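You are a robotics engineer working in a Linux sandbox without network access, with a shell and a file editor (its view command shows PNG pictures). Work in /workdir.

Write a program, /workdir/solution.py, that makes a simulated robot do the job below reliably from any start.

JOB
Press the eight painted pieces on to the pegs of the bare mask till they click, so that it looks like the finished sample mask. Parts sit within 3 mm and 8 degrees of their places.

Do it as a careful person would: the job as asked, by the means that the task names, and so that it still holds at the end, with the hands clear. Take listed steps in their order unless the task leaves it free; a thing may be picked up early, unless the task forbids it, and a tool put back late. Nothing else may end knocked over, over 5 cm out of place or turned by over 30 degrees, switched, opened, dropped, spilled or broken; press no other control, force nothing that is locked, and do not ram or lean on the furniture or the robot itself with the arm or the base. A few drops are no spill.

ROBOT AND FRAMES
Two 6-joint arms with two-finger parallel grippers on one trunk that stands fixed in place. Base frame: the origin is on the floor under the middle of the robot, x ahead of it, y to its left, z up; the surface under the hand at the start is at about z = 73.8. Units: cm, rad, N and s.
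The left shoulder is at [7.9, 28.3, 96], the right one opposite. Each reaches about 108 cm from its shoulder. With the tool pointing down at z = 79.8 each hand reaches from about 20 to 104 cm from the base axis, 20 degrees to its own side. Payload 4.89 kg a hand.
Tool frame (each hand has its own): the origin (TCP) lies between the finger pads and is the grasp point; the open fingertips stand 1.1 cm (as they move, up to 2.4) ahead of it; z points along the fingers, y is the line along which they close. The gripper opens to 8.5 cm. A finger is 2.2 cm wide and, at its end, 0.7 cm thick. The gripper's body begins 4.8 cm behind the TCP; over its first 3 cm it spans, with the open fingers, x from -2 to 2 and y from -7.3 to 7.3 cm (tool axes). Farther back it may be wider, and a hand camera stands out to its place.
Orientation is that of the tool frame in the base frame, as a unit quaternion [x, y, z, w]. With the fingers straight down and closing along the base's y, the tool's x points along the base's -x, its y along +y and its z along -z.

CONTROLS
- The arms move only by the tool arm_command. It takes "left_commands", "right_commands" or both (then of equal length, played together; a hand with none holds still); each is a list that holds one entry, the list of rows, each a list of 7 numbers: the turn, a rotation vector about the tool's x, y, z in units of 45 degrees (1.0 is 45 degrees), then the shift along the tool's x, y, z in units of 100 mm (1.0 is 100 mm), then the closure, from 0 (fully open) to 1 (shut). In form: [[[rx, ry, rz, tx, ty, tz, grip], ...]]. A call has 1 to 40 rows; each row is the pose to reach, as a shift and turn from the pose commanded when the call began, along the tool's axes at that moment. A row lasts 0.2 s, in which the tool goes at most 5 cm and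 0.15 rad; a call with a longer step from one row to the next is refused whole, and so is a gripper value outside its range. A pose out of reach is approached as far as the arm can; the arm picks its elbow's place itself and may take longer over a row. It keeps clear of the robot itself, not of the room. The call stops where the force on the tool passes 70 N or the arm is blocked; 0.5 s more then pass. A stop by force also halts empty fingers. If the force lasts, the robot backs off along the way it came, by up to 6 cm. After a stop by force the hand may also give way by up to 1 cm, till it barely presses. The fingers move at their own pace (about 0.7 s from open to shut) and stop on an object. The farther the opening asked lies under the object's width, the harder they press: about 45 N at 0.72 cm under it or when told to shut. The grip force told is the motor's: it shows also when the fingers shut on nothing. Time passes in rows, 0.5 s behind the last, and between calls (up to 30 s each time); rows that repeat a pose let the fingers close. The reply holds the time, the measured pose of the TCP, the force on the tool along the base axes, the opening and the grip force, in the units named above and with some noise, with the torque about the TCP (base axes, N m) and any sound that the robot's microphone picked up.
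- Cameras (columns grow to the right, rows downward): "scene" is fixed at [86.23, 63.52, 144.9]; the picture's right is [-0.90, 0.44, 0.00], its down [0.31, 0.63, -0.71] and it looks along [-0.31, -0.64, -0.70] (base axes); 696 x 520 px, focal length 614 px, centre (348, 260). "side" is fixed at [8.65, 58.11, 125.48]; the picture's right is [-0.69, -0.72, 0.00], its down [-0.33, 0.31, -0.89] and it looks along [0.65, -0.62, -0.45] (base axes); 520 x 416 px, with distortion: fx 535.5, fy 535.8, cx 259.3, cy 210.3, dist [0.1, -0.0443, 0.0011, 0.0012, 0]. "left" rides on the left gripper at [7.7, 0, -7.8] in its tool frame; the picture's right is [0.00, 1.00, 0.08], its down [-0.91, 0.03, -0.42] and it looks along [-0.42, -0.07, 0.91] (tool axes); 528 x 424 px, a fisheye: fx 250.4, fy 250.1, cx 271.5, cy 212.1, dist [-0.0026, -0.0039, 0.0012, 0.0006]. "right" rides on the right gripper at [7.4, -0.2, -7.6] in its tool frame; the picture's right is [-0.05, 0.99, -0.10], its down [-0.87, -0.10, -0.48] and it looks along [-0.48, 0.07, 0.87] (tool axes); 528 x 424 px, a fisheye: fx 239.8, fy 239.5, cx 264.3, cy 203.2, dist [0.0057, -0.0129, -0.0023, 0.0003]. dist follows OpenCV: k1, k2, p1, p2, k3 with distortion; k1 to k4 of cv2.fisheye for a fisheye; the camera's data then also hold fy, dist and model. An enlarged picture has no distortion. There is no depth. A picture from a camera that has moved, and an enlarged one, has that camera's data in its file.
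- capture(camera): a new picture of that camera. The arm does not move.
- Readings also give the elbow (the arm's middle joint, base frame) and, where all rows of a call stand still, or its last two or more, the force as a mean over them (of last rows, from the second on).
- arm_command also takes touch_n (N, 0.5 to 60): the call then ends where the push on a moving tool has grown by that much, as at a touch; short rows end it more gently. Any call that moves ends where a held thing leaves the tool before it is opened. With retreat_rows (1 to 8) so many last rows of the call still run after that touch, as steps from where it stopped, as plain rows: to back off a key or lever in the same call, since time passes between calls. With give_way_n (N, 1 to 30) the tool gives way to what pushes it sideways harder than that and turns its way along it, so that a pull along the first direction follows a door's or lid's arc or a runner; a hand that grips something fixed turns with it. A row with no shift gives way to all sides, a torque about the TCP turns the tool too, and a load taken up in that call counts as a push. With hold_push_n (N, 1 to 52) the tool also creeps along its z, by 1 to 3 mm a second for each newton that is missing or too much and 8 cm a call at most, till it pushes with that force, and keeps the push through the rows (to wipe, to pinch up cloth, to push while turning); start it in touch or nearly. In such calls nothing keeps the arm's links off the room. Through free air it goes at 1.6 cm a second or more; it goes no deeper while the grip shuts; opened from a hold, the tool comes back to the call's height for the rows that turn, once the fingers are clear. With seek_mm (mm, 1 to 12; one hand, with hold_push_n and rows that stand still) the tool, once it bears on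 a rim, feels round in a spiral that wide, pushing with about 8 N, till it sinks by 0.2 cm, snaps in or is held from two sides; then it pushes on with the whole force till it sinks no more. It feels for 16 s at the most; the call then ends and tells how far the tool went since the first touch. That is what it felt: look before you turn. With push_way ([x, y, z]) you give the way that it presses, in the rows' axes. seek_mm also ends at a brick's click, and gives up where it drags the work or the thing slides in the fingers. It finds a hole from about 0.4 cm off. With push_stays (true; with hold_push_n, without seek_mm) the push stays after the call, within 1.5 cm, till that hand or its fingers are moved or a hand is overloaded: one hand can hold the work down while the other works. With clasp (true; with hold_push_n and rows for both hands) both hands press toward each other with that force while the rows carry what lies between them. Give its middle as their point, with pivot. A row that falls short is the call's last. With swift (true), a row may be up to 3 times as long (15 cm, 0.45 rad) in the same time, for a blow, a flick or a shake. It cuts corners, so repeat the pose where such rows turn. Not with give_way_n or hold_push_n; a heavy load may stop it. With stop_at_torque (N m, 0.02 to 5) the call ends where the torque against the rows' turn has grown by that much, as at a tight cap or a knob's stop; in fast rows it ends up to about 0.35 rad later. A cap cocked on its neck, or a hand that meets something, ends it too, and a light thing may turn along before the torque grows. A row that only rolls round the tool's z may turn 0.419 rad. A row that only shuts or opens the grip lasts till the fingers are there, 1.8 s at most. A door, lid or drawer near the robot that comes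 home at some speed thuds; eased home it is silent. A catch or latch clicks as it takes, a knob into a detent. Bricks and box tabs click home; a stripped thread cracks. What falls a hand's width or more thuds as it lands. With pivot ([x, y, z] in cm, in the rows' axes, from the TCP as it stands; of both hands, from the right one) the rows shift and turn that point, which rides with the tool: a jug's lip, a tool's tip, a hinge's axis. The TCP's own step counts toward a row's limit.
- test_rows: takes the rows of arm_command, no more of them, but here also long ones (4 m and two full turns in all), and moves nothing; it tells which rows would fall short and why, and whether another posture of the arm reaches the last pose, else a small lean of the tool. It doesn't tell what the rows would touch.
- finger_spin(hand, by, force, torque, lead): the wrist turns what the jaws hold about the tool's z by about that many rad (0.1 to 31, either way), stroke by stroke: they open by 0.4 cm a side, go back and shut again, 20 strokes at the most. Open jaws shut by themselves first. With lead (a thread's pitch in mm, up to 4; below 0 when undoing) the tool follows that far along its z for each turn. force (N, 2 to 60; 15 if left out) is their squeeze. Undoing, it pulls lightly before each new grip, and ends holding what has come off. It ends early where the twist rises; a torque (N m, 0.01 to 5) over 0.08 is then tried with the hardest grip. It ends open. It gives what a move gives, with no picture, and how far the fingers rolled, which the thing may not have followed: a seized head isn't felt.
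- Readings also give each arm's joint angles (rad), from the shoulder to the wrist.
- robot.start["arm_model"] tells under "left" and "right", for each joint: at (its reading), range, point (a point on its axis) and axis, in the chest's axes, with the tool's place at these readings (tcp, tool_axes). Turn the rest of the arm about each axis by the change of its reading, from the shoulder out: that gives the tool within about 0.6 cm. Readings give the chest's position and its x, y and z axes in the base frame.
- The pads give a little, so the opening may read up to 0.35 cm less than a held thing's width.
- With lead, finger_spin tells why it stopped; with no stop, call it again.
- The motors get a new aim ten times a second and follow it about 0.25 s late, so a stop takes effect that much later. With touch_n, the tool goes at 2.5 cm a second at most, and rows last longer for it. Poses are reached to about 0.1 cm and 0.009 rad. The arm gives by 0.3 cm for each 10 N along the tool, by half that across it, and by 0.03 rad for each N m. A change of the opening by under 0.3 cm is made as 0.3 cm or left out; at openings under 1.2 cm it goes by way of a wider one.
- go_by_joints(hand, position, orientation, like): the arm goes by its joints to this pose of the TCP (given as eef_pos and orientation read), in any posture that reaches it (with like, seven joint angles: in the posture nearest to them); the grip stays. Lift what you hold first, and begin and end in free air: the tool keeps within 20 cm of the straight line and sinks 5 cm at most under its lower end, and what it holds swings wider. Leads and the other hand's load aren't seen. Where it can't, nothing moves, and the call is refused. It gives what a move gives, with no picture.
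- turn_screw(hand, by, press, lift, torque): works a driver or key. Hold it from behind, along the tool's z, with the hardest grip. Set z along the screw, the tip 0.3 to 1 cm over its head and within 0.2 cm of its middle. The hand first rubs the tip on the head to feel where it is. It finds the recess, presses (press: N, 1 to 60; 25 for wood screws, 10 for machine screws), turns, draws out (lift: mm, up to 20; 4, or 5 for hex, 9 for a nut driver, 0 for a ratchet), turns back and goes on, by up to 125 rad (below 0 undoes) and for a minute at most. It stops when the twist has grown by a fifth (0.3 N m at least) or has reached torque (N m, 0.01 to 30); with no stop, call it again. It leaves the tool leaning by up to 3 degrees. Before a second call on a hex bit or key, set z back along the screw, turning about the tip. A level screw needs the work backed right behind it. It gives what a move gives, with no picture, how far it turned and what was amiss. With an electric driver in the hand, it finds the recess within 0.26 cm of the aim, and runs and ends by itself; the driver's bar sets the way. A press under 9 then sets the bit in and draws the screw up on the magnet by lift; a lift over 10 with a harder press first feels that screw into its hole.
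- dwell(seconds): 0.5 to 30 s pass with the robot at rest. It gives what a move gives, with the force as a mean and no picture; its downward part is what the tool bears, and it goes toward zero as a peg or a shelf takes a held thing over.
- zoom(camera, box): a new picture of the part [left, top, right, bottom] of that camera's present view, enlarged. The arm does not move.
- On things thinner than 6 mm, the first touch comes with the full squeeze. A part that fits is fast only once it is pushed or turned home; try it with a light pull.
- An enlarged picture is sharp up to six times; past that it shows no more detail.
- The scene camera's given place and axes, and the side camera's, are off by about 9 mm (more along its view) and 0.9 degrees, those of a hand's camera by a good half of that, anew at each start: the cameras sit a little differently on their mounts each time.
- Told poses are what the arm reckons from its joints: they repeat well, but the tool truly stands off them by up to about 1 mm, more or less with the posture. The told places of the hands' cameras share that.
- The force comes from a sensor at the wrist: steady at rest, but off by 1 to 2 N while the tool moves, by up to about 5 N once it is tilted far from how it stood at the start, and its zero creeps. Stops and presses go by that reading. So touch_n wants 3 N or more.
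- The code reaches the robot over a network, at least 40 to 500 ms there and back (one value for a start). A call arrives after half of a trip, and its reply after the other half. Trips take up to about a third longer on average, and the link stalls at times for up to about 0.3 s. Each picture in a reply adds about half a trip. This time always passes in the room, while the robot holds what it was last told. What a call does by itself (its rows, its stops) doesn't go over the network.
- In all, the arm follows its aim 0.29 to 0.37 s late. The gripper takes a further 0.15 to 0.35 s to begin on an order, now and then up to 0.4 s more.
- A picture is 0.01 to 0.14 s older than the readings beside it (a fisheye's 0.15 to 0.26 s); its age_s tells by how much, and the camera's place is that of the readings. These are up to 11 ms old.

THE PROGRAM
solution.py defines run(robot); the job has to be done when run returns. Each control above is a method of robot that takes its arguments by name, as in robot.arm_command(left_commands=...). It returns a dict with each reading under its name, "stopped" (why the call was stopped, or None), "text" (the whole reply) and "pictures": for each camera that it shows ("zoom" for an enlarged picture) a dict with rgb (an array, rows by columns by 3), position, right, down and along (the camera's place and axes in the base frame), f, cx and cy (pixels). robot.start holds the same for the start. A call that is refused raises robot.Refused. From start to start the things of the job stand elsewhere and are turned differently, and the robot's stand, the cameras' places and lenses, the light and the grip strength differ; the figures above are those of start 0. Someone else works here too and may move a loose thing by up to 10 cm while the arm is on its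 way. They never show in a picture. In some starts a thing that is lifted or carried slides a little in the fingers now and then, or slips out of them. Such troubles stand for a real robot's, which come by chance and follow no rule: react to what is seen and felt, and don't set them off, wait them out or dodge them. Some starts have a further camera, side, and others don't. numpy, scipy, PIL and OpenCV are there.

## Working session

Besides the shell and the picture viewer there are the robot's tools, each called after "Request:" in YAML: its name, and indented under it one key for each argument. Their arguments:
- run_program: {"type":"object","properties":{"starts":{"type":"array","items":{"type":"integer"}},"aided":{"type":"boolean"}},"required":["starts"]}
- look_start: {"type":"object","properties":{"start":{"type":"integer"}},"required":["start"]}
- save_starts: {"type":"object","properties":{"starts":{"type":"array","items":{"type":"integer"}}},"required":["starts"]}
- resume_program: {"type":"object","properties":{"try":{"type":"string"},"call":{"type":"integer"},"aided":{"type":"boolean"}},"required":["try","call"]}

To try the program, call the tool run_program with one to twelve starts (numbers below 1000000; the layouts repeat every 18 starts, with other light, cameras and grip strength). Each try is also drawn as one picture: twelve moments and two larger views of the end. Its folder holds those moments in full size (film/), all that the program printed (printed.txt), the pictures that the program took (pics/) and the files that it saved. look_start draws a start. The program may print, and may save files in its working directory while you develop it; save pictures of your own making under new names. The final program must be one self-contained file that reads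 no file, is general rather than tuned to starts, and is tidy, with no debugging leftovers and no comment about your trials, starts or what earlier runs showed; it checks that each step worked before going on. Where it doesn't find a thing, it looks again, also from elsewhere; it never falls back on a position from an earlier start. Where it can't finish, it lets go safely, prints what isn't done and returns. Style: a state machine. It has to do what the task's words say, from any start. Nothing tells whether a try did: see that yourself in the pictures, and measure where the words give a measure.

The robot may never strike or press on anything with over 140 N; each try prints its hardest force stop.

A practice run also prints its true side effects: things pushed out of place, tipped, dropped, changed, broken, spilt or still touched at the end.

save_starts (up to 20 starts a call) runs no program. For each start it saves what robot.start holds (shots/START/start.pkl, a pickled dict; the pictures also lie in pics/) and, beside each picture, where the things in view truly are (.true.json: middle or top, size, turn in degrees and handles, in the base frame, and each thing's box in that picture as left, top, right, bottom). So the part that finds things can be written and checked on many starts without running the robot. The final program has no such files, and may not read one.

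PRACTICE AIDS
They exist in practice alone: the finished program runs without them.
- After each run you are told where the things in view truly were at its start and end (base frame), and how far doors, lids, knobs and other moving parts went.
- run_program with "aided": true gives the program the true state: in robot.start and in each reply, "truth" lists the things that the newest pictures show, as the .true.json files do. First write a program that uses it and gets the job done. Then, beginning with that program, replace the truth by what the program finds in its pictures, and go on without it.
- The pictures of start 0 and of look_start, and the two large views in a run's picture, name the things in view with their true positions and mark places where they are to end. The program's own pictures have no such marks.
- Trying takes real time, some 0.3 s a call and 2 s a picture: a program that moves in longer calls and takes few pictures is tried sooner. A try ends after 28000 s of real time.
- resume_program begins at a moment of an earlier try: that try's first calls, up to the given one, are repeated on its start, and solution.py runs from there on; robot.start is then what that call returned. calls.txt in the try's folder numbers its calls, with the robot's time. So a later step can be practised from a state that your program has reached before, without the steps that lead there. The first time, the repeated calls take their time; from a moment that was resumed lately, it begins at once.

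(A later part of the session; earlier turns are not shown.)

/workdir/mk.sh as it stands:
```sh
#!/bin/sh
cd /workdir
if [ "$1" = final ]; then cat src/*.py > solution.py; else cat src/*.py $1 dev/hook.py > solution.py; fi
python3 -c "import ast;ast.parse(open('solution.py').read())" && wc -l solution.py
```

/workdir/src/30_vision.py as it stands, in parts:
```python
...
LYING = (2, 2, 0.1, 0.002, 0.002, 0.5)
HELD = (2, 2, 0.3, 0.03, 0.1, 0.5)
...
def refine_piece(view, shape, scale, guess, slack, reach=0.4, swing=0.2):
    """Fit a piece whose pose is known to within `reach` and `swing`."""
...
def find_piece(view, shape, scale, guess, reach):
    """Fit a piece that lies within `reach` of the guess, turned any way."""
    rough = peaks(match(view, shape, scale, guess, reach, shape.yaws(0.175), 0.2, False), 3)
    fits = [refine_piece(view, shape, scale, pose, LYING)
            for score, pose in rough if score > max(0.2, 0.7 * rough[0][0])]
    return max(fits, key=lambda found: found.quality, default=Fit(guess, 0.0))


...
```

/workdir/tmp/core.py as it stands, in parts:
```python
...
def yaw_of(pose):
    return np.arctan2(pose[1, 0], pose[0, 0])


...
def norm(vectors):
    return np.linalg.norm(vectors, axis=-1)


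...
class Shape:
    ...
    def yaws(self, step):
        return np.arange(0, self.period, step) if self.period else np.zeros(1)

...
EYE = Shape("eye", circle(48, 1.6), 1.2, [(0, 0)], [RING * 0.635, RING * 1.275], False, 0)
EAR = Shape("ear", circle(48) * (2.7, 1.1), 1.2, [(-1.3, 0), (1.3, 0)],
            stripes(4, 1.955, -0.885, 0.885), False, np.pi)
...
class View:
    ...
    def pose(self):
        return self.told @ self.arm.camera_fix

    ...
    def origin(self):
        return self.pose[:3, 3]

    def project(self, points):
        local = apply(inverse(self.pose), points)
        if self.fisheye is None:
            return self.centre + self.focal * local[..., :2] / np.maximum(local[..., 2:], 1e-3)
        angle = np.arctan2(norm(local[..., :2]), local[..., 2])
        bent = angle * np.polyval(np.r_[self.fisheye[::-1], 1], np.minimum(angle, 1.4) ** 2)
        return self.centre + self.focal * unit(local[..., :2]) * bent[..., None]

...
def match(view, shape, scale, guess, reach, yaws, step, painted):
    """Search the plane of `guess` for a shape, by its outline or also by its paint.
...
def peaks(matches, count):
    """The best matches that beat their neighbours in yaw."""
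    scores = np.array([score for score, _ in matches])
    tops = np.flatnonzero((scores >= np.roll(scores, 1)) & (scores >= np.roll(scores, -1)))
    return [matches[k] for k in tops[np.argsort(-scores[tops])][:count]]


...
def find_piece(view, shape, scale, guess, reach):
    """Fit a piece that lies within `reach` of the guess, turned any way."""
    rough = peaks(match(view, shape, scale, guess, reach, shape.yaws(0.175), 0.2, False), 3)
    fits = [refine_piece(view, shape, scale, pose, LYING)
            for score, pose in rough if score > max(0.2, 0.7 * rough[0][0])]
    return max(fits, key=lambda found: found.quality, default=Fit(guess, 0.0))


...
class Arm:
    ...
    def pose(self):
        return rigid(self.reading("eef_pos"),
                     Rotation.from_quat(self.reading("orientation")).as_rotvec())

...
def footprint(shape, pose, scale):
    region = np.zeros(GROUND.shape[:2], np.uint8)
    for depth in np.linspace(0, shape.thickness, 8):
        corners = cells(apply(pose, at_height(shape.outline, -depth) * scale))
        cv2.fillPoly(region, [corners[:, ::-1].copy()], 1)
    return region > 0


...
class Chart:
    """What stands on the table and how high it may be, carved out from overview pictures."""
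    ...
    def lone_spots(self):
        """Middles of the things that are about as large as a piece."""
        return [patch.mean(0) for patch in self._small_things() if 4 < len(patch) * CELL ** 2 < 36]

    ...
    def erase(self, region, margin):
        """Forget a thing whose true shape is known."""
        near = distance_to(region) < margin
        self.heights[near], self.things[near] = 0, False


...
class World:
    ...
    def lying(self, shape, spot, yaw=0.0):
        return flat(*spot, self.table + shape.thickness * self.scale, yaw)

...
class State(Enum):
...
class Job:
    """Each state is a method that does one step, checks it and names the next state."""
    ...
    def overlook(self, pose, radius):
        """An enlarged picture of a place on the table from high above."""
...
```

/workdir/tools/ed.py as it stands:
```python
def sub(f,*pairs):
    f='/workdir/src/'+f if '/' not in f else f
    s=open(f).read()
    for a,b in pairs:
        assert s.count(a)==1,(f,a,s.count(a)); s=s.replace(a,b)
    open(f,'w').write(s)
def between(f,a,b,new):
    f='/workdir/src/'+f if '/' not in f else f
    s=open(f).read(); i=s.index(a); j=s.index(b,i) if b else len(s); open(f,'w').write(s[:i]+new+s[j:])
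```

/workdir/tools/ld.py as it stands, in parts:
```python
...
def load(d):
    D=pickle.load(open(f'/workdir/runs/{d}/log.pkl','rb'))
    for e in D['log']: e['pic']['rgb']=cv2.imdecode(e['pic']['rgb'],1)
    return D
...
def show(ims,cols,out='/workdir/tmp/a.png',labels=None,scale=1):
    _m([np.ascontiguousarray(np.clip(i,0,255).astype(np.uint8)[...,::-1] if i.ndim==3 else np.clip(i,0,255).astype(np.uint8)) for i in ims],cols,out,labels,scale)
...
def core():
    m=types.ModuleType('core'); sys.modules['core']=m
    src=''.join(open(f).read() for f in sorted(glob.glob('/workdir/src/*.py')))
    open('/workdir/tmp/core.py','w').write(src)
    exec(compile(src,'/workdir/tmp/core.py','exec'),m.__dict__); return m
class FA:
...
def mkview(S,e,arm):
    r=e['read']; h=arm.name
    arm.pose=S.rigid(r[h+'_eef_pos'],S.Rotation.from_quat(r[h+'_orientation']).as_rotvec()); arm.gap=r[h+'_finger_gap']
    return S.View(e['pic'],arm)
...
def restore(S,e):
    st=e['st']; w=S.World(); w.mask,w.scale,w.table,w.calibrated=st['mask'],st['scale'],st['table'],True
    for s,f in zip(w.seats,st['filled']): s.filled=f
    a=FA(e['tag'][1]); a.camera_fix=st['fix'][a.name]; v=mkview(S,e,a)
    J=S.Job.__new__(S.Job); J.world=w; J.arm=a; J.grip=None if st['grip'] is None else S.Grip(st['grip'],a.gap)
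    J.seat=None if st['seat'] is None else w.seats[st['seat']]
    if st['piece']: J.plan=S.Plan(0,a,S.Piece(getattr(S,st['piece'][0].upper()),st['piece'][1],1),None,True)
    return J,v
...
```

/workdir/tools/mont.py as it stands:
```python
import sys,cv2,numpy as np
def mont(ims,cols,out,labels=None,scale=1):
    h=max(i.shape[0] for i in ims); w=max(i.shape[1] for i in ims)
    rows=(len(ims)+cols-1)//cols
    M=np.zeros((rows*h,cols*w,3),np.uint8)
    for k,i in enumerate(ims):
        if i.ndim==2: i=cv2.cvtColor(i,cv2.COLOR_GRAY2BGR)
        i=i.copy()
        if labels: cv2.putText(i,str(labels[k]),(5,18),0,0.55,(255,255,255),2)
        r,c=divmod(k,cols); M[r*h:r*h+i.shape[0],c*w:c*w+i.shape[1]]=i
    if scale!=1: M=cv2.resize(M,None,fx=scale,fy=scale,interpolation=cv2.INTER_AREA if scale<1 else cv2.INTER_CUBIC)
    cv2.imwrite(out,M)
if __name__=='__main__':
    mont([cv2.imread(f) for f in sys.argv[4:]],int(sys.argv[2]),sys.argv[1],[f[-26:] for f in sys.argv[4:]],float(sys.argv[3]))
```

```bash
cd /workdir && cat > dev/t_find.py <<'E'
import sys,time,json,os; sys.path.insert(0,'/workdir/tools')
from ld import *
S=core()
def truth(s):
    T={}
    for f in glob.glob(f'shots/{s%18}/pics/*.true.json'):
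        for t in json.load(open(f))['things']:
            if t['name'].startswith('mask '): T[tuple(t['centre'])]=t
    return list(T.values())
if not os.path.exists('tmp/find.pkl'):
    C=[]; seen=set()
    for d in sorted(os.listdir('runs'))[::-1]:
        s=int(d.split('start')[1])
        if int(d[:3])<11 or s in seen or not os.path.exists(f'runs/{d}/log.pkl'): continue
        seen.add(s); D=load(d)
        for e in D['log']:
            if e['state']=='approach': break
            if e['state']=='find_pieces' and e['st']: e['pic']['rgb']=cv2.imencode('.png',e['pic']['rgb'])[1]; C.append((s,e))
    pickle.dump(C,open('tmp/find.pkl','wb'))
C=pickle.load(open('tmp/find.pkl','rb')); print(len(C),len({s for s,_ in C}))
Q={}; W={}; t0=time.time()
for k,(s,e) in enumerate(C):
    e['pic']['rgb']=cv2.imdecode(e['pic']['rgb'],1); J,v=restore(S,e); w=J.world
    ray=v.pose[:3,:3]@np.r_[(v.size/2-v.centre)/v.focal,1]; spot=(v.origin+ray*(w.table+1.2-v.origin[2])/ray[2])[:2]
    near=[t for t in truth(s) if np.linalg.norm(t['centre'][:2]-spot)<2.5]
    for t in near:
        sh=getattr(S,t['name'][5:].upper()); f=S.find_piece(v,sh,w.scale,w.lying(sh,spot),2.5); Q.setdefault(sh.name,[]).append((round(f.quality,2),s,k))
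    if len(sys.argv)>1:
        for sh in (S.EYE,S.EAR,S.NOSE,S.MOUTH,S.BROW,S.CREST):
            if not any(t['name'][5:]==sh.name and np.linalg.norm(t['centre'][:2]-spot)<9 for t in truth(s)):
                f=S.find_piece(v,sh,w.scale,w.lying(sh,spot),2.5); W.setdefault(sh.name,[]).append((round(f.quality,2),s,k))
for n,q in Q.items(): print(n,len(q),'median',np.median([a[0] for a in q]),[tuple(map(float,a)) for a in sorted(q)[:5]])
for n,q in W.items(): print('wrong',n,[tuple(map(float,a)) for a in sorted(q)[-4:]])
print(time.time()-t0)
E
timeout 570 python3 dev/t_find.py
```

```text
438 35
eye 67 median 0.9 [(0.81, 111.0, 104.0), (0.83, 8.0, 368.0), (0.83, 16.0, 312.0), (0.83, 39.0, 126.0), (0.83, 93.0, 9.0)]
mouth 34 median 0.905 [(0.85, 9.0, 346.0), (0.85, 28.0, 237.0), (0.86, 7.0, 376.0), (0.86, 39.0, 121.0), (0.87, 11.0, 343.0)]
crest 40 median 0.85 [(0.18, 39.0, 132.0), (0.54, 111.0, 112.0), (0.55, 39.0, 122.0), (0.56, 21.0, 189.0), (0.56, 93.0, 17.0)]
ear 68 median 0.925 [(0.84, 93.0, 10.0), (0.85, 37.0, 215.0), (0.87, 7.0, 375.0), (0.87, 9.0, 347.0), (0.87, 31.0, 149.0)]
nose 34 median 0.94 [(0.82, 39.0, 125.0), (0.85, 111.0, 102.0), (0.89, 3.0, 157.0), (0.89, 9.0, 349.0), (0.9, 11.0, 340.0)]
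brow 35 median 0.88 [(0.76, 39.0, 128.0), (0.78, 13.0, 201.0), (0.78, 111.0, 106.0), (0.8, 16.0, 311.0), (0.81, 1.0, 430.0)]
18.224843978881836
```

```bash
cd /workdir && grep -n "refine_piece(" src/*.py && python3 - <<'E'
import sys; sys.path.insert(0,'tools')
from ed import *
sub('30_vision.py',('fits = [refine_piece(view, shape, scale, pose, LYING)','fits = [refine_piece(view, shape, scale, pose, LYING, 0.8)'))
E
timeout 570 python3 dev/t_find.py all
```

```text
src/30_vision.py:220:def refine_piece(view, shape, scale, guess, slack, reach=0.4, swing=0.2):
src/30_vision.py:235:    fits = [refine_piece(view, shape, scale, pose, LYING)
src/55_relief.py:56:    paint = refine_piece(view, shape, scale, shown, FALLEN, 0.6, 0.3)
src/70_job.py:202:        found = refine_piece(view, seat.shape, world.scale, world.home(seat), HELD)
src/70_job.py:323:        found = refine_piece(view, piece.shape, self.world.scale, piece.pose, LYING, 0.8)
src/70_job.py:371:        found = refine_piece(view, shape, world.scale, held, HELD, 0.8)
438 35
eye 67 median 0.9 [(0.81, 111.0, 104.0), (0.83, 8.0, 368.0), (0.83, 16.0, 312.0), (0.83, 39.0, 126.0), (0.83, 93.0, 9.0)]
mouth 34 median 0.9 [(0.85, 9.0, 346.0), (0.85, 28.0, 237.0), (0.86, 7.0, 376.0), (0.86, 39.0, 121.0), (0.87, 11.0, 343.0)]
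crest 40 median 0.86 [(0.7, 39.0, 122.0), (0.75, 93.0, 4.0), (0.75, 111.0, 98.0), (0.78, 1.0, 426.0), (0.78, 39.0, 132.0)]
ear 68 median 0.925 [(0.84, 93.0, 10.0), (0.85, 37.0, 215.0), (0.87, 7.0, 375.0), (0.87, 9.0, 347.0), (0.87, 31.0, 149.0)]
nose 34 median 0.94 [(0.82, 39.0, 125.0), (0.85, 111.0, 102.0), (0.89, 3.0, 157.0), (0.89, 9.0, 349.0), (0.9, 11.0, 340.0)]
brow 35 median 0.88 [(0.76, 39.0, 128.0), (0.78, 13.0, 201.0), (0.78, 111.0, 106.0), (0.8, 16.0, 311.0), (0.81, 1.0, 430.0)]
wrong eye [(0.35, 11.0, 334.0), (0.39, 11.0, 335.0), (0.95, 17.0, 279.0), (0.95, 17.0, 283.0)]
wrong ear [(0.35, 17.0, 278.0), (0.4, 18.0, 300.0), (0.97, 17.0, 281.0), (0.97, 17.0, 284.0)]
wrong nose [(0.27, 111.0, 117.0), (0.28, 4.0, 408.0), (0.29, 4.0, 406.0), (0.97, 17.0, 282.0)]
wrong mouth [(0.23, 4.0, 406.0), (0.23, 30.0, 89.0), (0.24, 11.0, 337.0), (0.89, 17.0, 280.0)]
wrong brow [(0.15, 57.0, 60.0), (0.17, 2.0, 415.0), (0.17, 4.0, 405.0), (0.97, 17.0, 277.0)]
wrong crest [(0.23, 111.0, 97.0), (0.24, 1.0, 437.0), (0.24, 16.0, 308.0), (0.94, 17.0, 278.0)]
292.5046362876892
```

```bash
cd /workdir && python3 - <<'E'
import sys,json,glob; sys.path.insert(0,'tools')
print([[t['name'] for t in json.load(open(f))['things']] for f in glob.glob('shots/17/pics/*.true.json')])
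from ed import *
sub('30_vision.py',('fits = [refine_piece(view, shape, scale, pose, LYING, 0.8)','fits = [refine_piece(view, shape, scale, pose, LYING)'),('slack, reach=0.4, swing=0.2','slack, reach=0.8, swing=0.2'))
sub('70_job.py',('piece.pose, LYING, 0.8)','piece.pose, LYING)'),('held, HELD, 0.8)','held, HELD)'))
E
cat src/55_relief.py; ./mk.sh
```

```text
[]


# ------------------------------------------------- pieces that have fallen

def texture(view):
    """The fine pattern of a picture, brought to the same strength everywhere."""
    detail = np.log((view.smoothed(0.6) + 15) / (view.smoothed(1.7) + 15))
    return detail / np.sqrt(local_product(detail, detail) + 1e-4)[..., None]


def local_product(first, second):
    return cv2.GaussianBlur(cv2.transform(first * second, np.ones((1, 3))), (0, 0), 2.0)


def relief(views, middle, radius, step=0.07):
    """The surface that the first view shows round a point of the table, as a grid of points.
    Each lies at the height at which the other views agree best with the first."""
    ground = middle + at_height(grid(*[span(radius, step)] * 2))
    rays = (views[0].origin - ground) / (views[0].origin - middle)[2]
    rows, columns = np.array([(0, 0, 1, 1), (0, 1, 0, 1)]) * (len(ground) - 1)
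    levels, textures = np.arange(-0.6, 7, 0.12), [texture(view) for view in views]

    def laid_out(index, level):
        pixels = views[index].project(ground[rows, columns] + level * rays[rows, columns])
        warp = cv2.getPerspectiveTransform(np.float32(pixels), np.float32(np.c_[columns, rows]))
        return cv2.warpPerspective(textures[index], warp, ground.shape[:2])

    first = laid_out(0, 0)
    power, agreement = local_product(first, first), []
    for level in levels:
        others = [laid_out(index, level) for index in range(1, len(views))]
        agreement.append(np.mean([local_product(first, other)
                                  / np.sqrt(power * local_product(other, other) + 1e-6)
                                  for other in others], axis=0))
    heights, clear = levels[np.argmax(agreement, axis=0)], np.max(agreement, axis=0) > 0.55
    nearest = ndimage.distance_transform_edt(~clear, return_indices=True)[1]
    solid = ndimage.binary_closing(clear & (heights > 0.3), iterations=6)
    heights = ndimage.median_filter(heights[tuple(nearest)] * ndimage.binary_fill_holes(solid), 7)
    return (ground + heights[..., None] * rays)[::2, ::2]


def lumps(surface, room):
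    """The points of each small thing on a surface that the room does not account for."""
    extra = (surface[..., 2] > room.table + 0.55) & (room.clearance(surface - 0.55 * UP) > 0.25)
    labels, count = ndimage.label(ndimage.binary_opening(extra, iterations=3))
    cores = [surface[ndimage.binary_erosion(labels == k)][::3] for k in range(1, count + 1)]
    return [core for core in cores if 25 < len(core) < 700]


def tell_faces(view, shape, scale, pose):
    """Settle a pose that the form alone gave: the face in view is the painted one or the back."""
    facing = unit(apply(inverse(pose), view.origin))[2]
    shown = pose if facing > 0 else pose @ shape.flip(scale)
    if abs(facing) > 0.75:
        shown = peaks(match(view, shape, scale, shown, 1.2, shape.yaws(0.1), 0.12, True), 1)[0][1]
    paint = refine_piece(view, shape, scale, shown, FALLEN, 0.6, 0.3)
    return paint.pose if paint.quality > PIECE_GLIMPSED else shown @ shape.flip(scale)


def fit_lump(lump, camera, shape, scale, table):
    """The pose in which a piece best explains a lump; its two faces aren't told apart."""
    skin, normals = shape.skin * scale, shape.skin_normals
    tree, middle, fits = cKDTree(lump), lump.mean(0), []
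    along = np.linalg.svd(lump - middle, full_matrices=False)[2][0]
    for yaw, roll in grid((0, np.pi), np.arange(-1, 3) * np.pi / 4).reshape(-1, 2):
        pose = (flat(*middle - 0.5 * UP, np.arctan2(along[1], along[0]) + yaw) @ rigid(turn=(roll, 0, 0))
                @ rigid(-skin.mean(0)))
        for _ in range(25):
            shown = skin[normals @ unit(apply(inverse(pose), camera)) > 0.35]
            model = np.vstack([shown[cKDTree(apply(pose, shown)).query(lump)[1]], shown])
            seen = np.vstack([lump, lump[tree.query(apply(pose, shown))[1]]])
            misfit = norm((apply(pose, model) - seen) / (1, 1, 0.7)) ** 2
            weight = 1 / (1 + misfit)
            here, there = weight @ model / weight.sum(), weight @ seen / weight.sum()
            turn = Rotation.align_vectors(seen - there, model - here, weight)[0]
            pose = rigid(there, turn.as_rotvec()) @ rigid(-here)
        both_ways = np.split(np.minimum(misfit, 1.5), [len(lump)])
        aslant = abs(np.sin(2 * tilt_of(pose)))  # pieces rather rest flat or on edge
        fits.append(Fit(pose, np.exp(-4 * sum(map(np.mean, both_ways)) - 0.15 * aslant)))
    best = max(fits, key=lambda found: found.quality)
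    x, y, _ = apply(best.pose, (0, 0, -shape.thickness * scale / 2))
    top = table + shape.thickness * scale
    if np.percentile(lump[:, 2], 90) < top + 0.35:
        upright = best.pose if best.pose[2, 2] > 0 else best.pose @ shape.flip(scale)
        best.pose = flat(x, y, top, yaw_of(upright))
    return best
1871 solution.py
```

Request:
run_program:
  starts: [111,108,109,110,112,113]

```text
start 111: the program ran to its end; ended at 725 s after 362 calls; force stops 0; side effects: none; picture: runs/026_start111/film.png
truly, at the start (base frame, cm): bare mask middle [72.9, 17.4, 75.7], turned -86.0 degrees; mask nose middle [91.7, 17.1, 75.2], turned -173.0 degrees; mask eye middle [68.0, -9.6, 74.8], turned 40.0 degrees; mask eye middle [76.9, 42.4, 74.8], turned 133.0 degrees; mask brow middle [86.1, 47.2, 74.8], turned 117.0 degrees; mask mouth middle [83.4, -4.9, 74.8], turned 115.0 degrees; mask ear middle [65.6, 44.0, 74.8], turned -41.0 degrees; mask ear middle [78.1, 3.7, 74.8], turned 72.0 degrees; mask crest middle [102.7, 0.6, 74.8], turned -111.0 degrees
truly, at the end (base frame, cm): bare mask middle [72.7, 17.2, 75.7], turned -86.0 degrees; mask nose middle [71.5, 17.1, 76.9], turned -85.0 degrees; mask eye middle [75.1, 13.3, 76.6], turned 44.0 degrees; mask eye middle [74.5, 21.4, 76.6], turned 180.0 degrees; mask brow middle [78.7, 17.6, 76.6], turned -86.0 degrees; mask mouth middle [64.9, 16.6, 76.6], turned 94.0 degrees; mask ear middle [72.6, 26.4, 76.6], turned -86.0 degrees; mask ear middle [73.9, 8.1, 76.6], turned 94.0 degrees; mask crest middle [83.0, 18.0, 76.6], turned -86.0 degrees
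carry was cut short: stopped in row 7 (left hand): the held thing left the tool; the commanded pose is now the measured one
grasp was cut short: stopped in row 4 (left hand): the held thing left the tool; the commanded pose is now the measured one
All eight pieces are pressed home.

start 108: the program ran to its end; ended at 550 s after 252 calls; force stops 0; side effects: none; picture: runs/026_start108/film.png
truly, at the start (base frame, cm): bare mask middle [72.0, -5.9, 75.2], turned -89.0 degrees; mask nose middle [77.4, 10.9, 74.7], turned -161.0 degrees; mask eye middle [73.5, 24.2, 74.4], turned 135.0 degrees; mask eye middle [65.9, -37.7, 74.4], turned -101.0 degrees; mask brow middle [86.0, 20.7, 74.4], turned 125.0 degrees; mask mouth middle [70.3, -27.4, 74.4], turned 128.0 degrees; mask ear middle [62.1, 32.4, 74.4], turned 125.0 degrees; mask ear middle [74.4, -22.9, 74.4], turned 118.0 degrees; mask crest middle [52.9, -23.0, 74.4], turned 125.0 degrees; ink cube middle [48.7, 56.5, 74.7], turned -129.0 degrees; washi tape middle [67.4, 57.9, 74.7], turned -45.0 degrees; brown paint bottle middle [97.9, 31.3, 78.7], turned 13.0 degrees
truly, at the end (base frame, cm): bare mask middle [71.9, -5.9, 75.2], turned -89.0 degrees; mask nose middle [70.7, -5.9, 76.4], turned -89.0 degrees; mask eye middle [74.0, -9.7, 76.1], turned 106.0 degrees; mask eye middle [73.9, -1.9, 76.1], turned -25.0 degrees; mask brow middle [77.7, -5.7, 76.1], turned -89.0 degrees; mask mouth middle [64.4, -6.0, 76.1], turned -89.0 degrees; mask ear middle [72.3, 3.0, 76.1], turned -89.0 degrees; mask ear middle [72.6, -14.7, 76.1], turned 92.0 degrees; mask crest middle [81.9, -5.6, 76.1], turned -89.0 degrees; ink cube middle [48.7, 56.5, 74.7], turned -129.0 degrees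; green tag middle [61.8, -50.7, 75.7], turned 9.0 degrees; orange tag middle [63.1, -59.3, 75.7], turned 9.0 degrees; thumb nut middle [54.5, -69.0, 74.4], turned -111.0 degrees; washi tape middle [67.4, 57.9, 74.7], turned -45.0 degrees
truly, parts that move: kit box right back ear turns from 90 (shut) to 0 (open) degrees: 0 at the start, 0 to 0 on the way, 0 at the end; kit box right lid wing turns from 90 (shut) to 0 (open) degrees: 0 at the start, 0 to 0 on the way, 0 at the end
All eight pieces are pressed home.

start 109: the program ran to its end; ended at 625 s after 309 calls; force stops 0; side effects: none; picture: runs/026_start109/film.png
truly, at the start (base frame, cm): bare mask middle [84.4, -2.2, 74.8], turned -117.0 degrees; mask nose middle [84.3, 17.3, 74.3], turned -45.0 degrees; mask eye middle [71.4, 23.1, 74.0], turned 163.0 degrees; mask eye middle [60.9, 20.0, 74.0], turned 88.0 degrees; mask brow middle [95.5, -30.5, 74.0], turned -17.0 degrees; mask mouth middle [74.8, 20.1, 74.0], turned 44.0 degrees; mask ear middle [53.8, -18.3, 74.0], turned 104.0 degrees; mask ear middle [74.1, -32.4, 74.0], turned 42.0 degrees; mask crest middle [77.0, -23.9, 74.0], turned -81.0 degrees; brown paint bottle middle [65.5, -11.2, 78.4], turned 149.0 degrees; green tag middle [67.6, -40.5, 75.3], turned -29.0 degrees; glue bottle middle [76.7, 41.4, 82.2], turned 77.0 degrees; orange tag middle [63.5, -47.9, 75.3], turned -29.0 degrees; drying board middle [71.4, -47.4, 74.3], turned -119.0 degrees; red tag middle [79.4, -47.0, 75.3], turned -29.0 degrees; thumb nut middle [57.4, -59.0, 74.1], turned -114.0 degrees
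truly, at the end (base frame, cm): bare mask middle [84.3, -2.2, 74.8], turned -117.0 degrees; mask nose middle [83.4, -1.6, 75.9], turned -116.0 degrees; mask eye middle [84.4, -6.3, 75.7], turned 128.0 degrees; mask eye middle [87.7, 0.3, 75.7], turned 107.0 degrees; mask brow middle [89.2, -4.6, 75.7], turned -116.0 degrees; mask mouth middle [78.0, 1.0, 75.7], turned 63.0 degrees; mask ear middle [88.5, 5.1, 75.7], turned 64.0 degrees; mask ear middle [81.1, -9.8, 75.7], turned 63.0 degrees; mask crest middle [92.7, -6.3, 75.7], turned -117.0 degrees; orange tag middle [63.5, -47.9, 75.3], turned -29.0 degrees; thumb nut middle [57.4, -59.0, 74.1], turned -114.0 degrees; green tag middle [67.6, -40.5, 75.3], turned -29.0 degrees; ink cube middle [62.4, 64.3, 74.4], turned 106.0 degrees
All eight pieces are pressed home.

start 110: the program ran to its end; ended at 573 s after 298 calls; force stops 0; side effects: none; picture: runs/026_start110/film.png
truly, at the start (base frame, cm): bare mask middle [56.3, 18.4, 75.2], turned -138.0 degrees; mask nose middle [79.6, 28.5, 74.7], turned 137.0 degrees; mask eye middle [85.5, -13.3, 74.4], turned 57.0 degrees; mask eye middle [63.4, -0.2, 74.4], turned -15.0 degrees; mask brow middle [47.8, 51.6, 74.4], turned 155.0 degrees; mask mouth middle [63.4, 47.0, 74.4], turned -139.0 degrees; mask ear middle [69.9, -10.3, 74.4], turned 146.0 degrees; mask ear middle [80.7, 5.8, 74.4], turned -164.0 degrees; mask crest middle [71.9, 35.6, 74.4], turned -64.0 degrees; green tag middle [79.5, -24.2, 75.6], turned 8.0 degrees; orange tag middle [80.6, -32.7, 75.6], turned 8.0 degrees; brown paint bottle middle [91.2, -1.9, 78.6], turned -128.0 degrees; drying board middle [86.8, -27.5, 74.6], turned -82.0 degrees; red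 tag middle [93.0, -22.4, 75.6], turned 8.0 degrees
truly, at the end (base frame, cm): bare mask middle [56.2, 18.7, 75.2], turned -138.0 degrees; mask nose middle [55.3, 19.7, 76.5], turned -138.0 degrees; mask eye middle [54.5, 14.3, 76.2], turned 51.0 degrees; mask eye middle [60.7, 19.9, 76.2], turned -3.0 degrees; mask brow middle [60.3, 14.2, 76.2], turned -138.0 degrees; mask mouth middle [50.8, 24.7, 76.2], turned -138.0 degrees; mask ear middle [49.5, 12.0, 76.2], turned 42.0 degrees; mask ear middle [63.5, 24.6, 76.2], turned -138.0 degrees; mask crest middle [63.2, 10.9, 76.2], turned -138.0 degrees
truly, parts that move: kit box right back ear turns from 90 (shut) to 0 (open) degrees: 0 at the start, 0 to 0 on the way, 0 at the end; kit box right side turns from 90 (shut) to 0 (open) degrees: 0 at the start, 0 to 0 on the way, 0 at the end; kit box right lid wing turns from 90 (shut) to 0 (open) degrees: 0 at the start, 0 to 0 on the way, 0 at the end
All eight pieces are pressed home.

start 112: the program ran to its end; ended at 1552 s after 818 calls; force stops 0; side effects: none; picture: runs/026_start112/film.png
truly, at the start (base frame, cm): bare mask middle [61.1, 11.3, 74.8], turned 107.0 degrees; mask nose middle [81.0, 16.8, 74.3], turned 123.0 degrees; mask eye middle [80.7, 8.9, 74.0], turned -98.0 degrees; mask eye middle [93.0, 6.9, 74.0], turned 128.0 degrees; mask brow middle [60.3, 47.4, 74.0], turned 58.0 degrees; mask mouth middle [76.2, 38.6, 74.0], turned 12.0 degrees; mask ear middle [82.9, 26.9, 74.0], turned -4.0 degrees; mask ear middle [51.5, 31.1, 74.0], turned 83.0 degrees; mask crest middle [76.1, -7.2, 74.0], turned 35.0 degrees; green paint bottle middle [57.5, 61.7, 78.3], turned -128.0 degrees; brown paint bottle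 middle [68.3, -22.5, 78.3], turned 175.0 degrees; green tag middle [81.3, -20.1, 75.2], turned -21.0 degrees; orange tag middle [78.4, -27.9, 75.2], turned -21.0 degrees
truly, at the end (base frame, cm): bare mask middle [61.0, 11.1, 74.8], turned 106.0 degrees; mask nose middle [62.1, 11.4, 76.1], turned 106.0 degrees; mask eye middle [60.1, 6.7, 75.8], turned -127.0 degrees; mask eye middle [57.9, 14.4, 75.8], turned 129.0 degrees; mask brow middle [55.3, 9.5, 75.8], turned 106.0 degrees; mask mouth middle [68.4, 13.2, 75.8], turned -74.0 degrees; mask ear middle [58.0, 19.7, 75.8], turned -74.0 degrees; mask ear middle [49.0, 26.0, 74.0], turned 119.0 degrees; mask crest middle [51.2, 8.3, 75.8], turned 106.0 degrees; green paint bottle middle [57.5, 61.7, 78.3], turned -128.0 degrees
Not done: ear (not fitted)

start 113: the program ran to its end; ended at 649 s after 317 calls; force stops 0; side effects: none; picture: runs/026_start113/film.png
truly, at the start (base frame, cm): bare mask middle [76.8, -1.1, 74.9], turned -85.0 degrees; mask nose middle [69.6, -23.3, 74.4], turned -144.0 degrees; mask eye middle [85.7, -23.5, 74.1], turned -60.0 degrees; mask eye middle [57.8, 24.2, 74.1], turned 78.0 degrees; mask brow middle [98.6, 22.5, 74.1], turned -25.0 degrees; mask mouth middle [92.2, 14.1, 74.1], turned 178.0 degrees; mask ear middle [76.0, 31.0, 74.1], turned -140.0 degrees; mask ear middle [80.9, -30.5, 74.1], turned 178.0 degrees; mask crest middle [58.4, -29.7, 74.1], turned 4.0 degrees; green tag middle [67.1, -38.6, 75.5], turned -18.0 degrees; red tag middle [80.3, -42.9, 75.5], turned -18.0 degrees; brown paint bottle middle [71.7, 21.1, 78.5], turned -5.0 degrees; drying board middle [72.4, -44.9, 74.5], turned -108.0 degrees; orange tag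 middle [64.4, -46.9, 75.5], turned -18.0 degrees; blue tag middle [77.6, -51.2, 75.5], turned 162.0 degrees; sample mask middle [105.9, -6.6, 87.0], turned -98.0 degrees
truly, at the end (base frame, cm): 
carry was cut short: stopped in row 3 (left hand): the held thing left the tool; the commanded pose is now the measured one
All eight pieces are pressed home.
```

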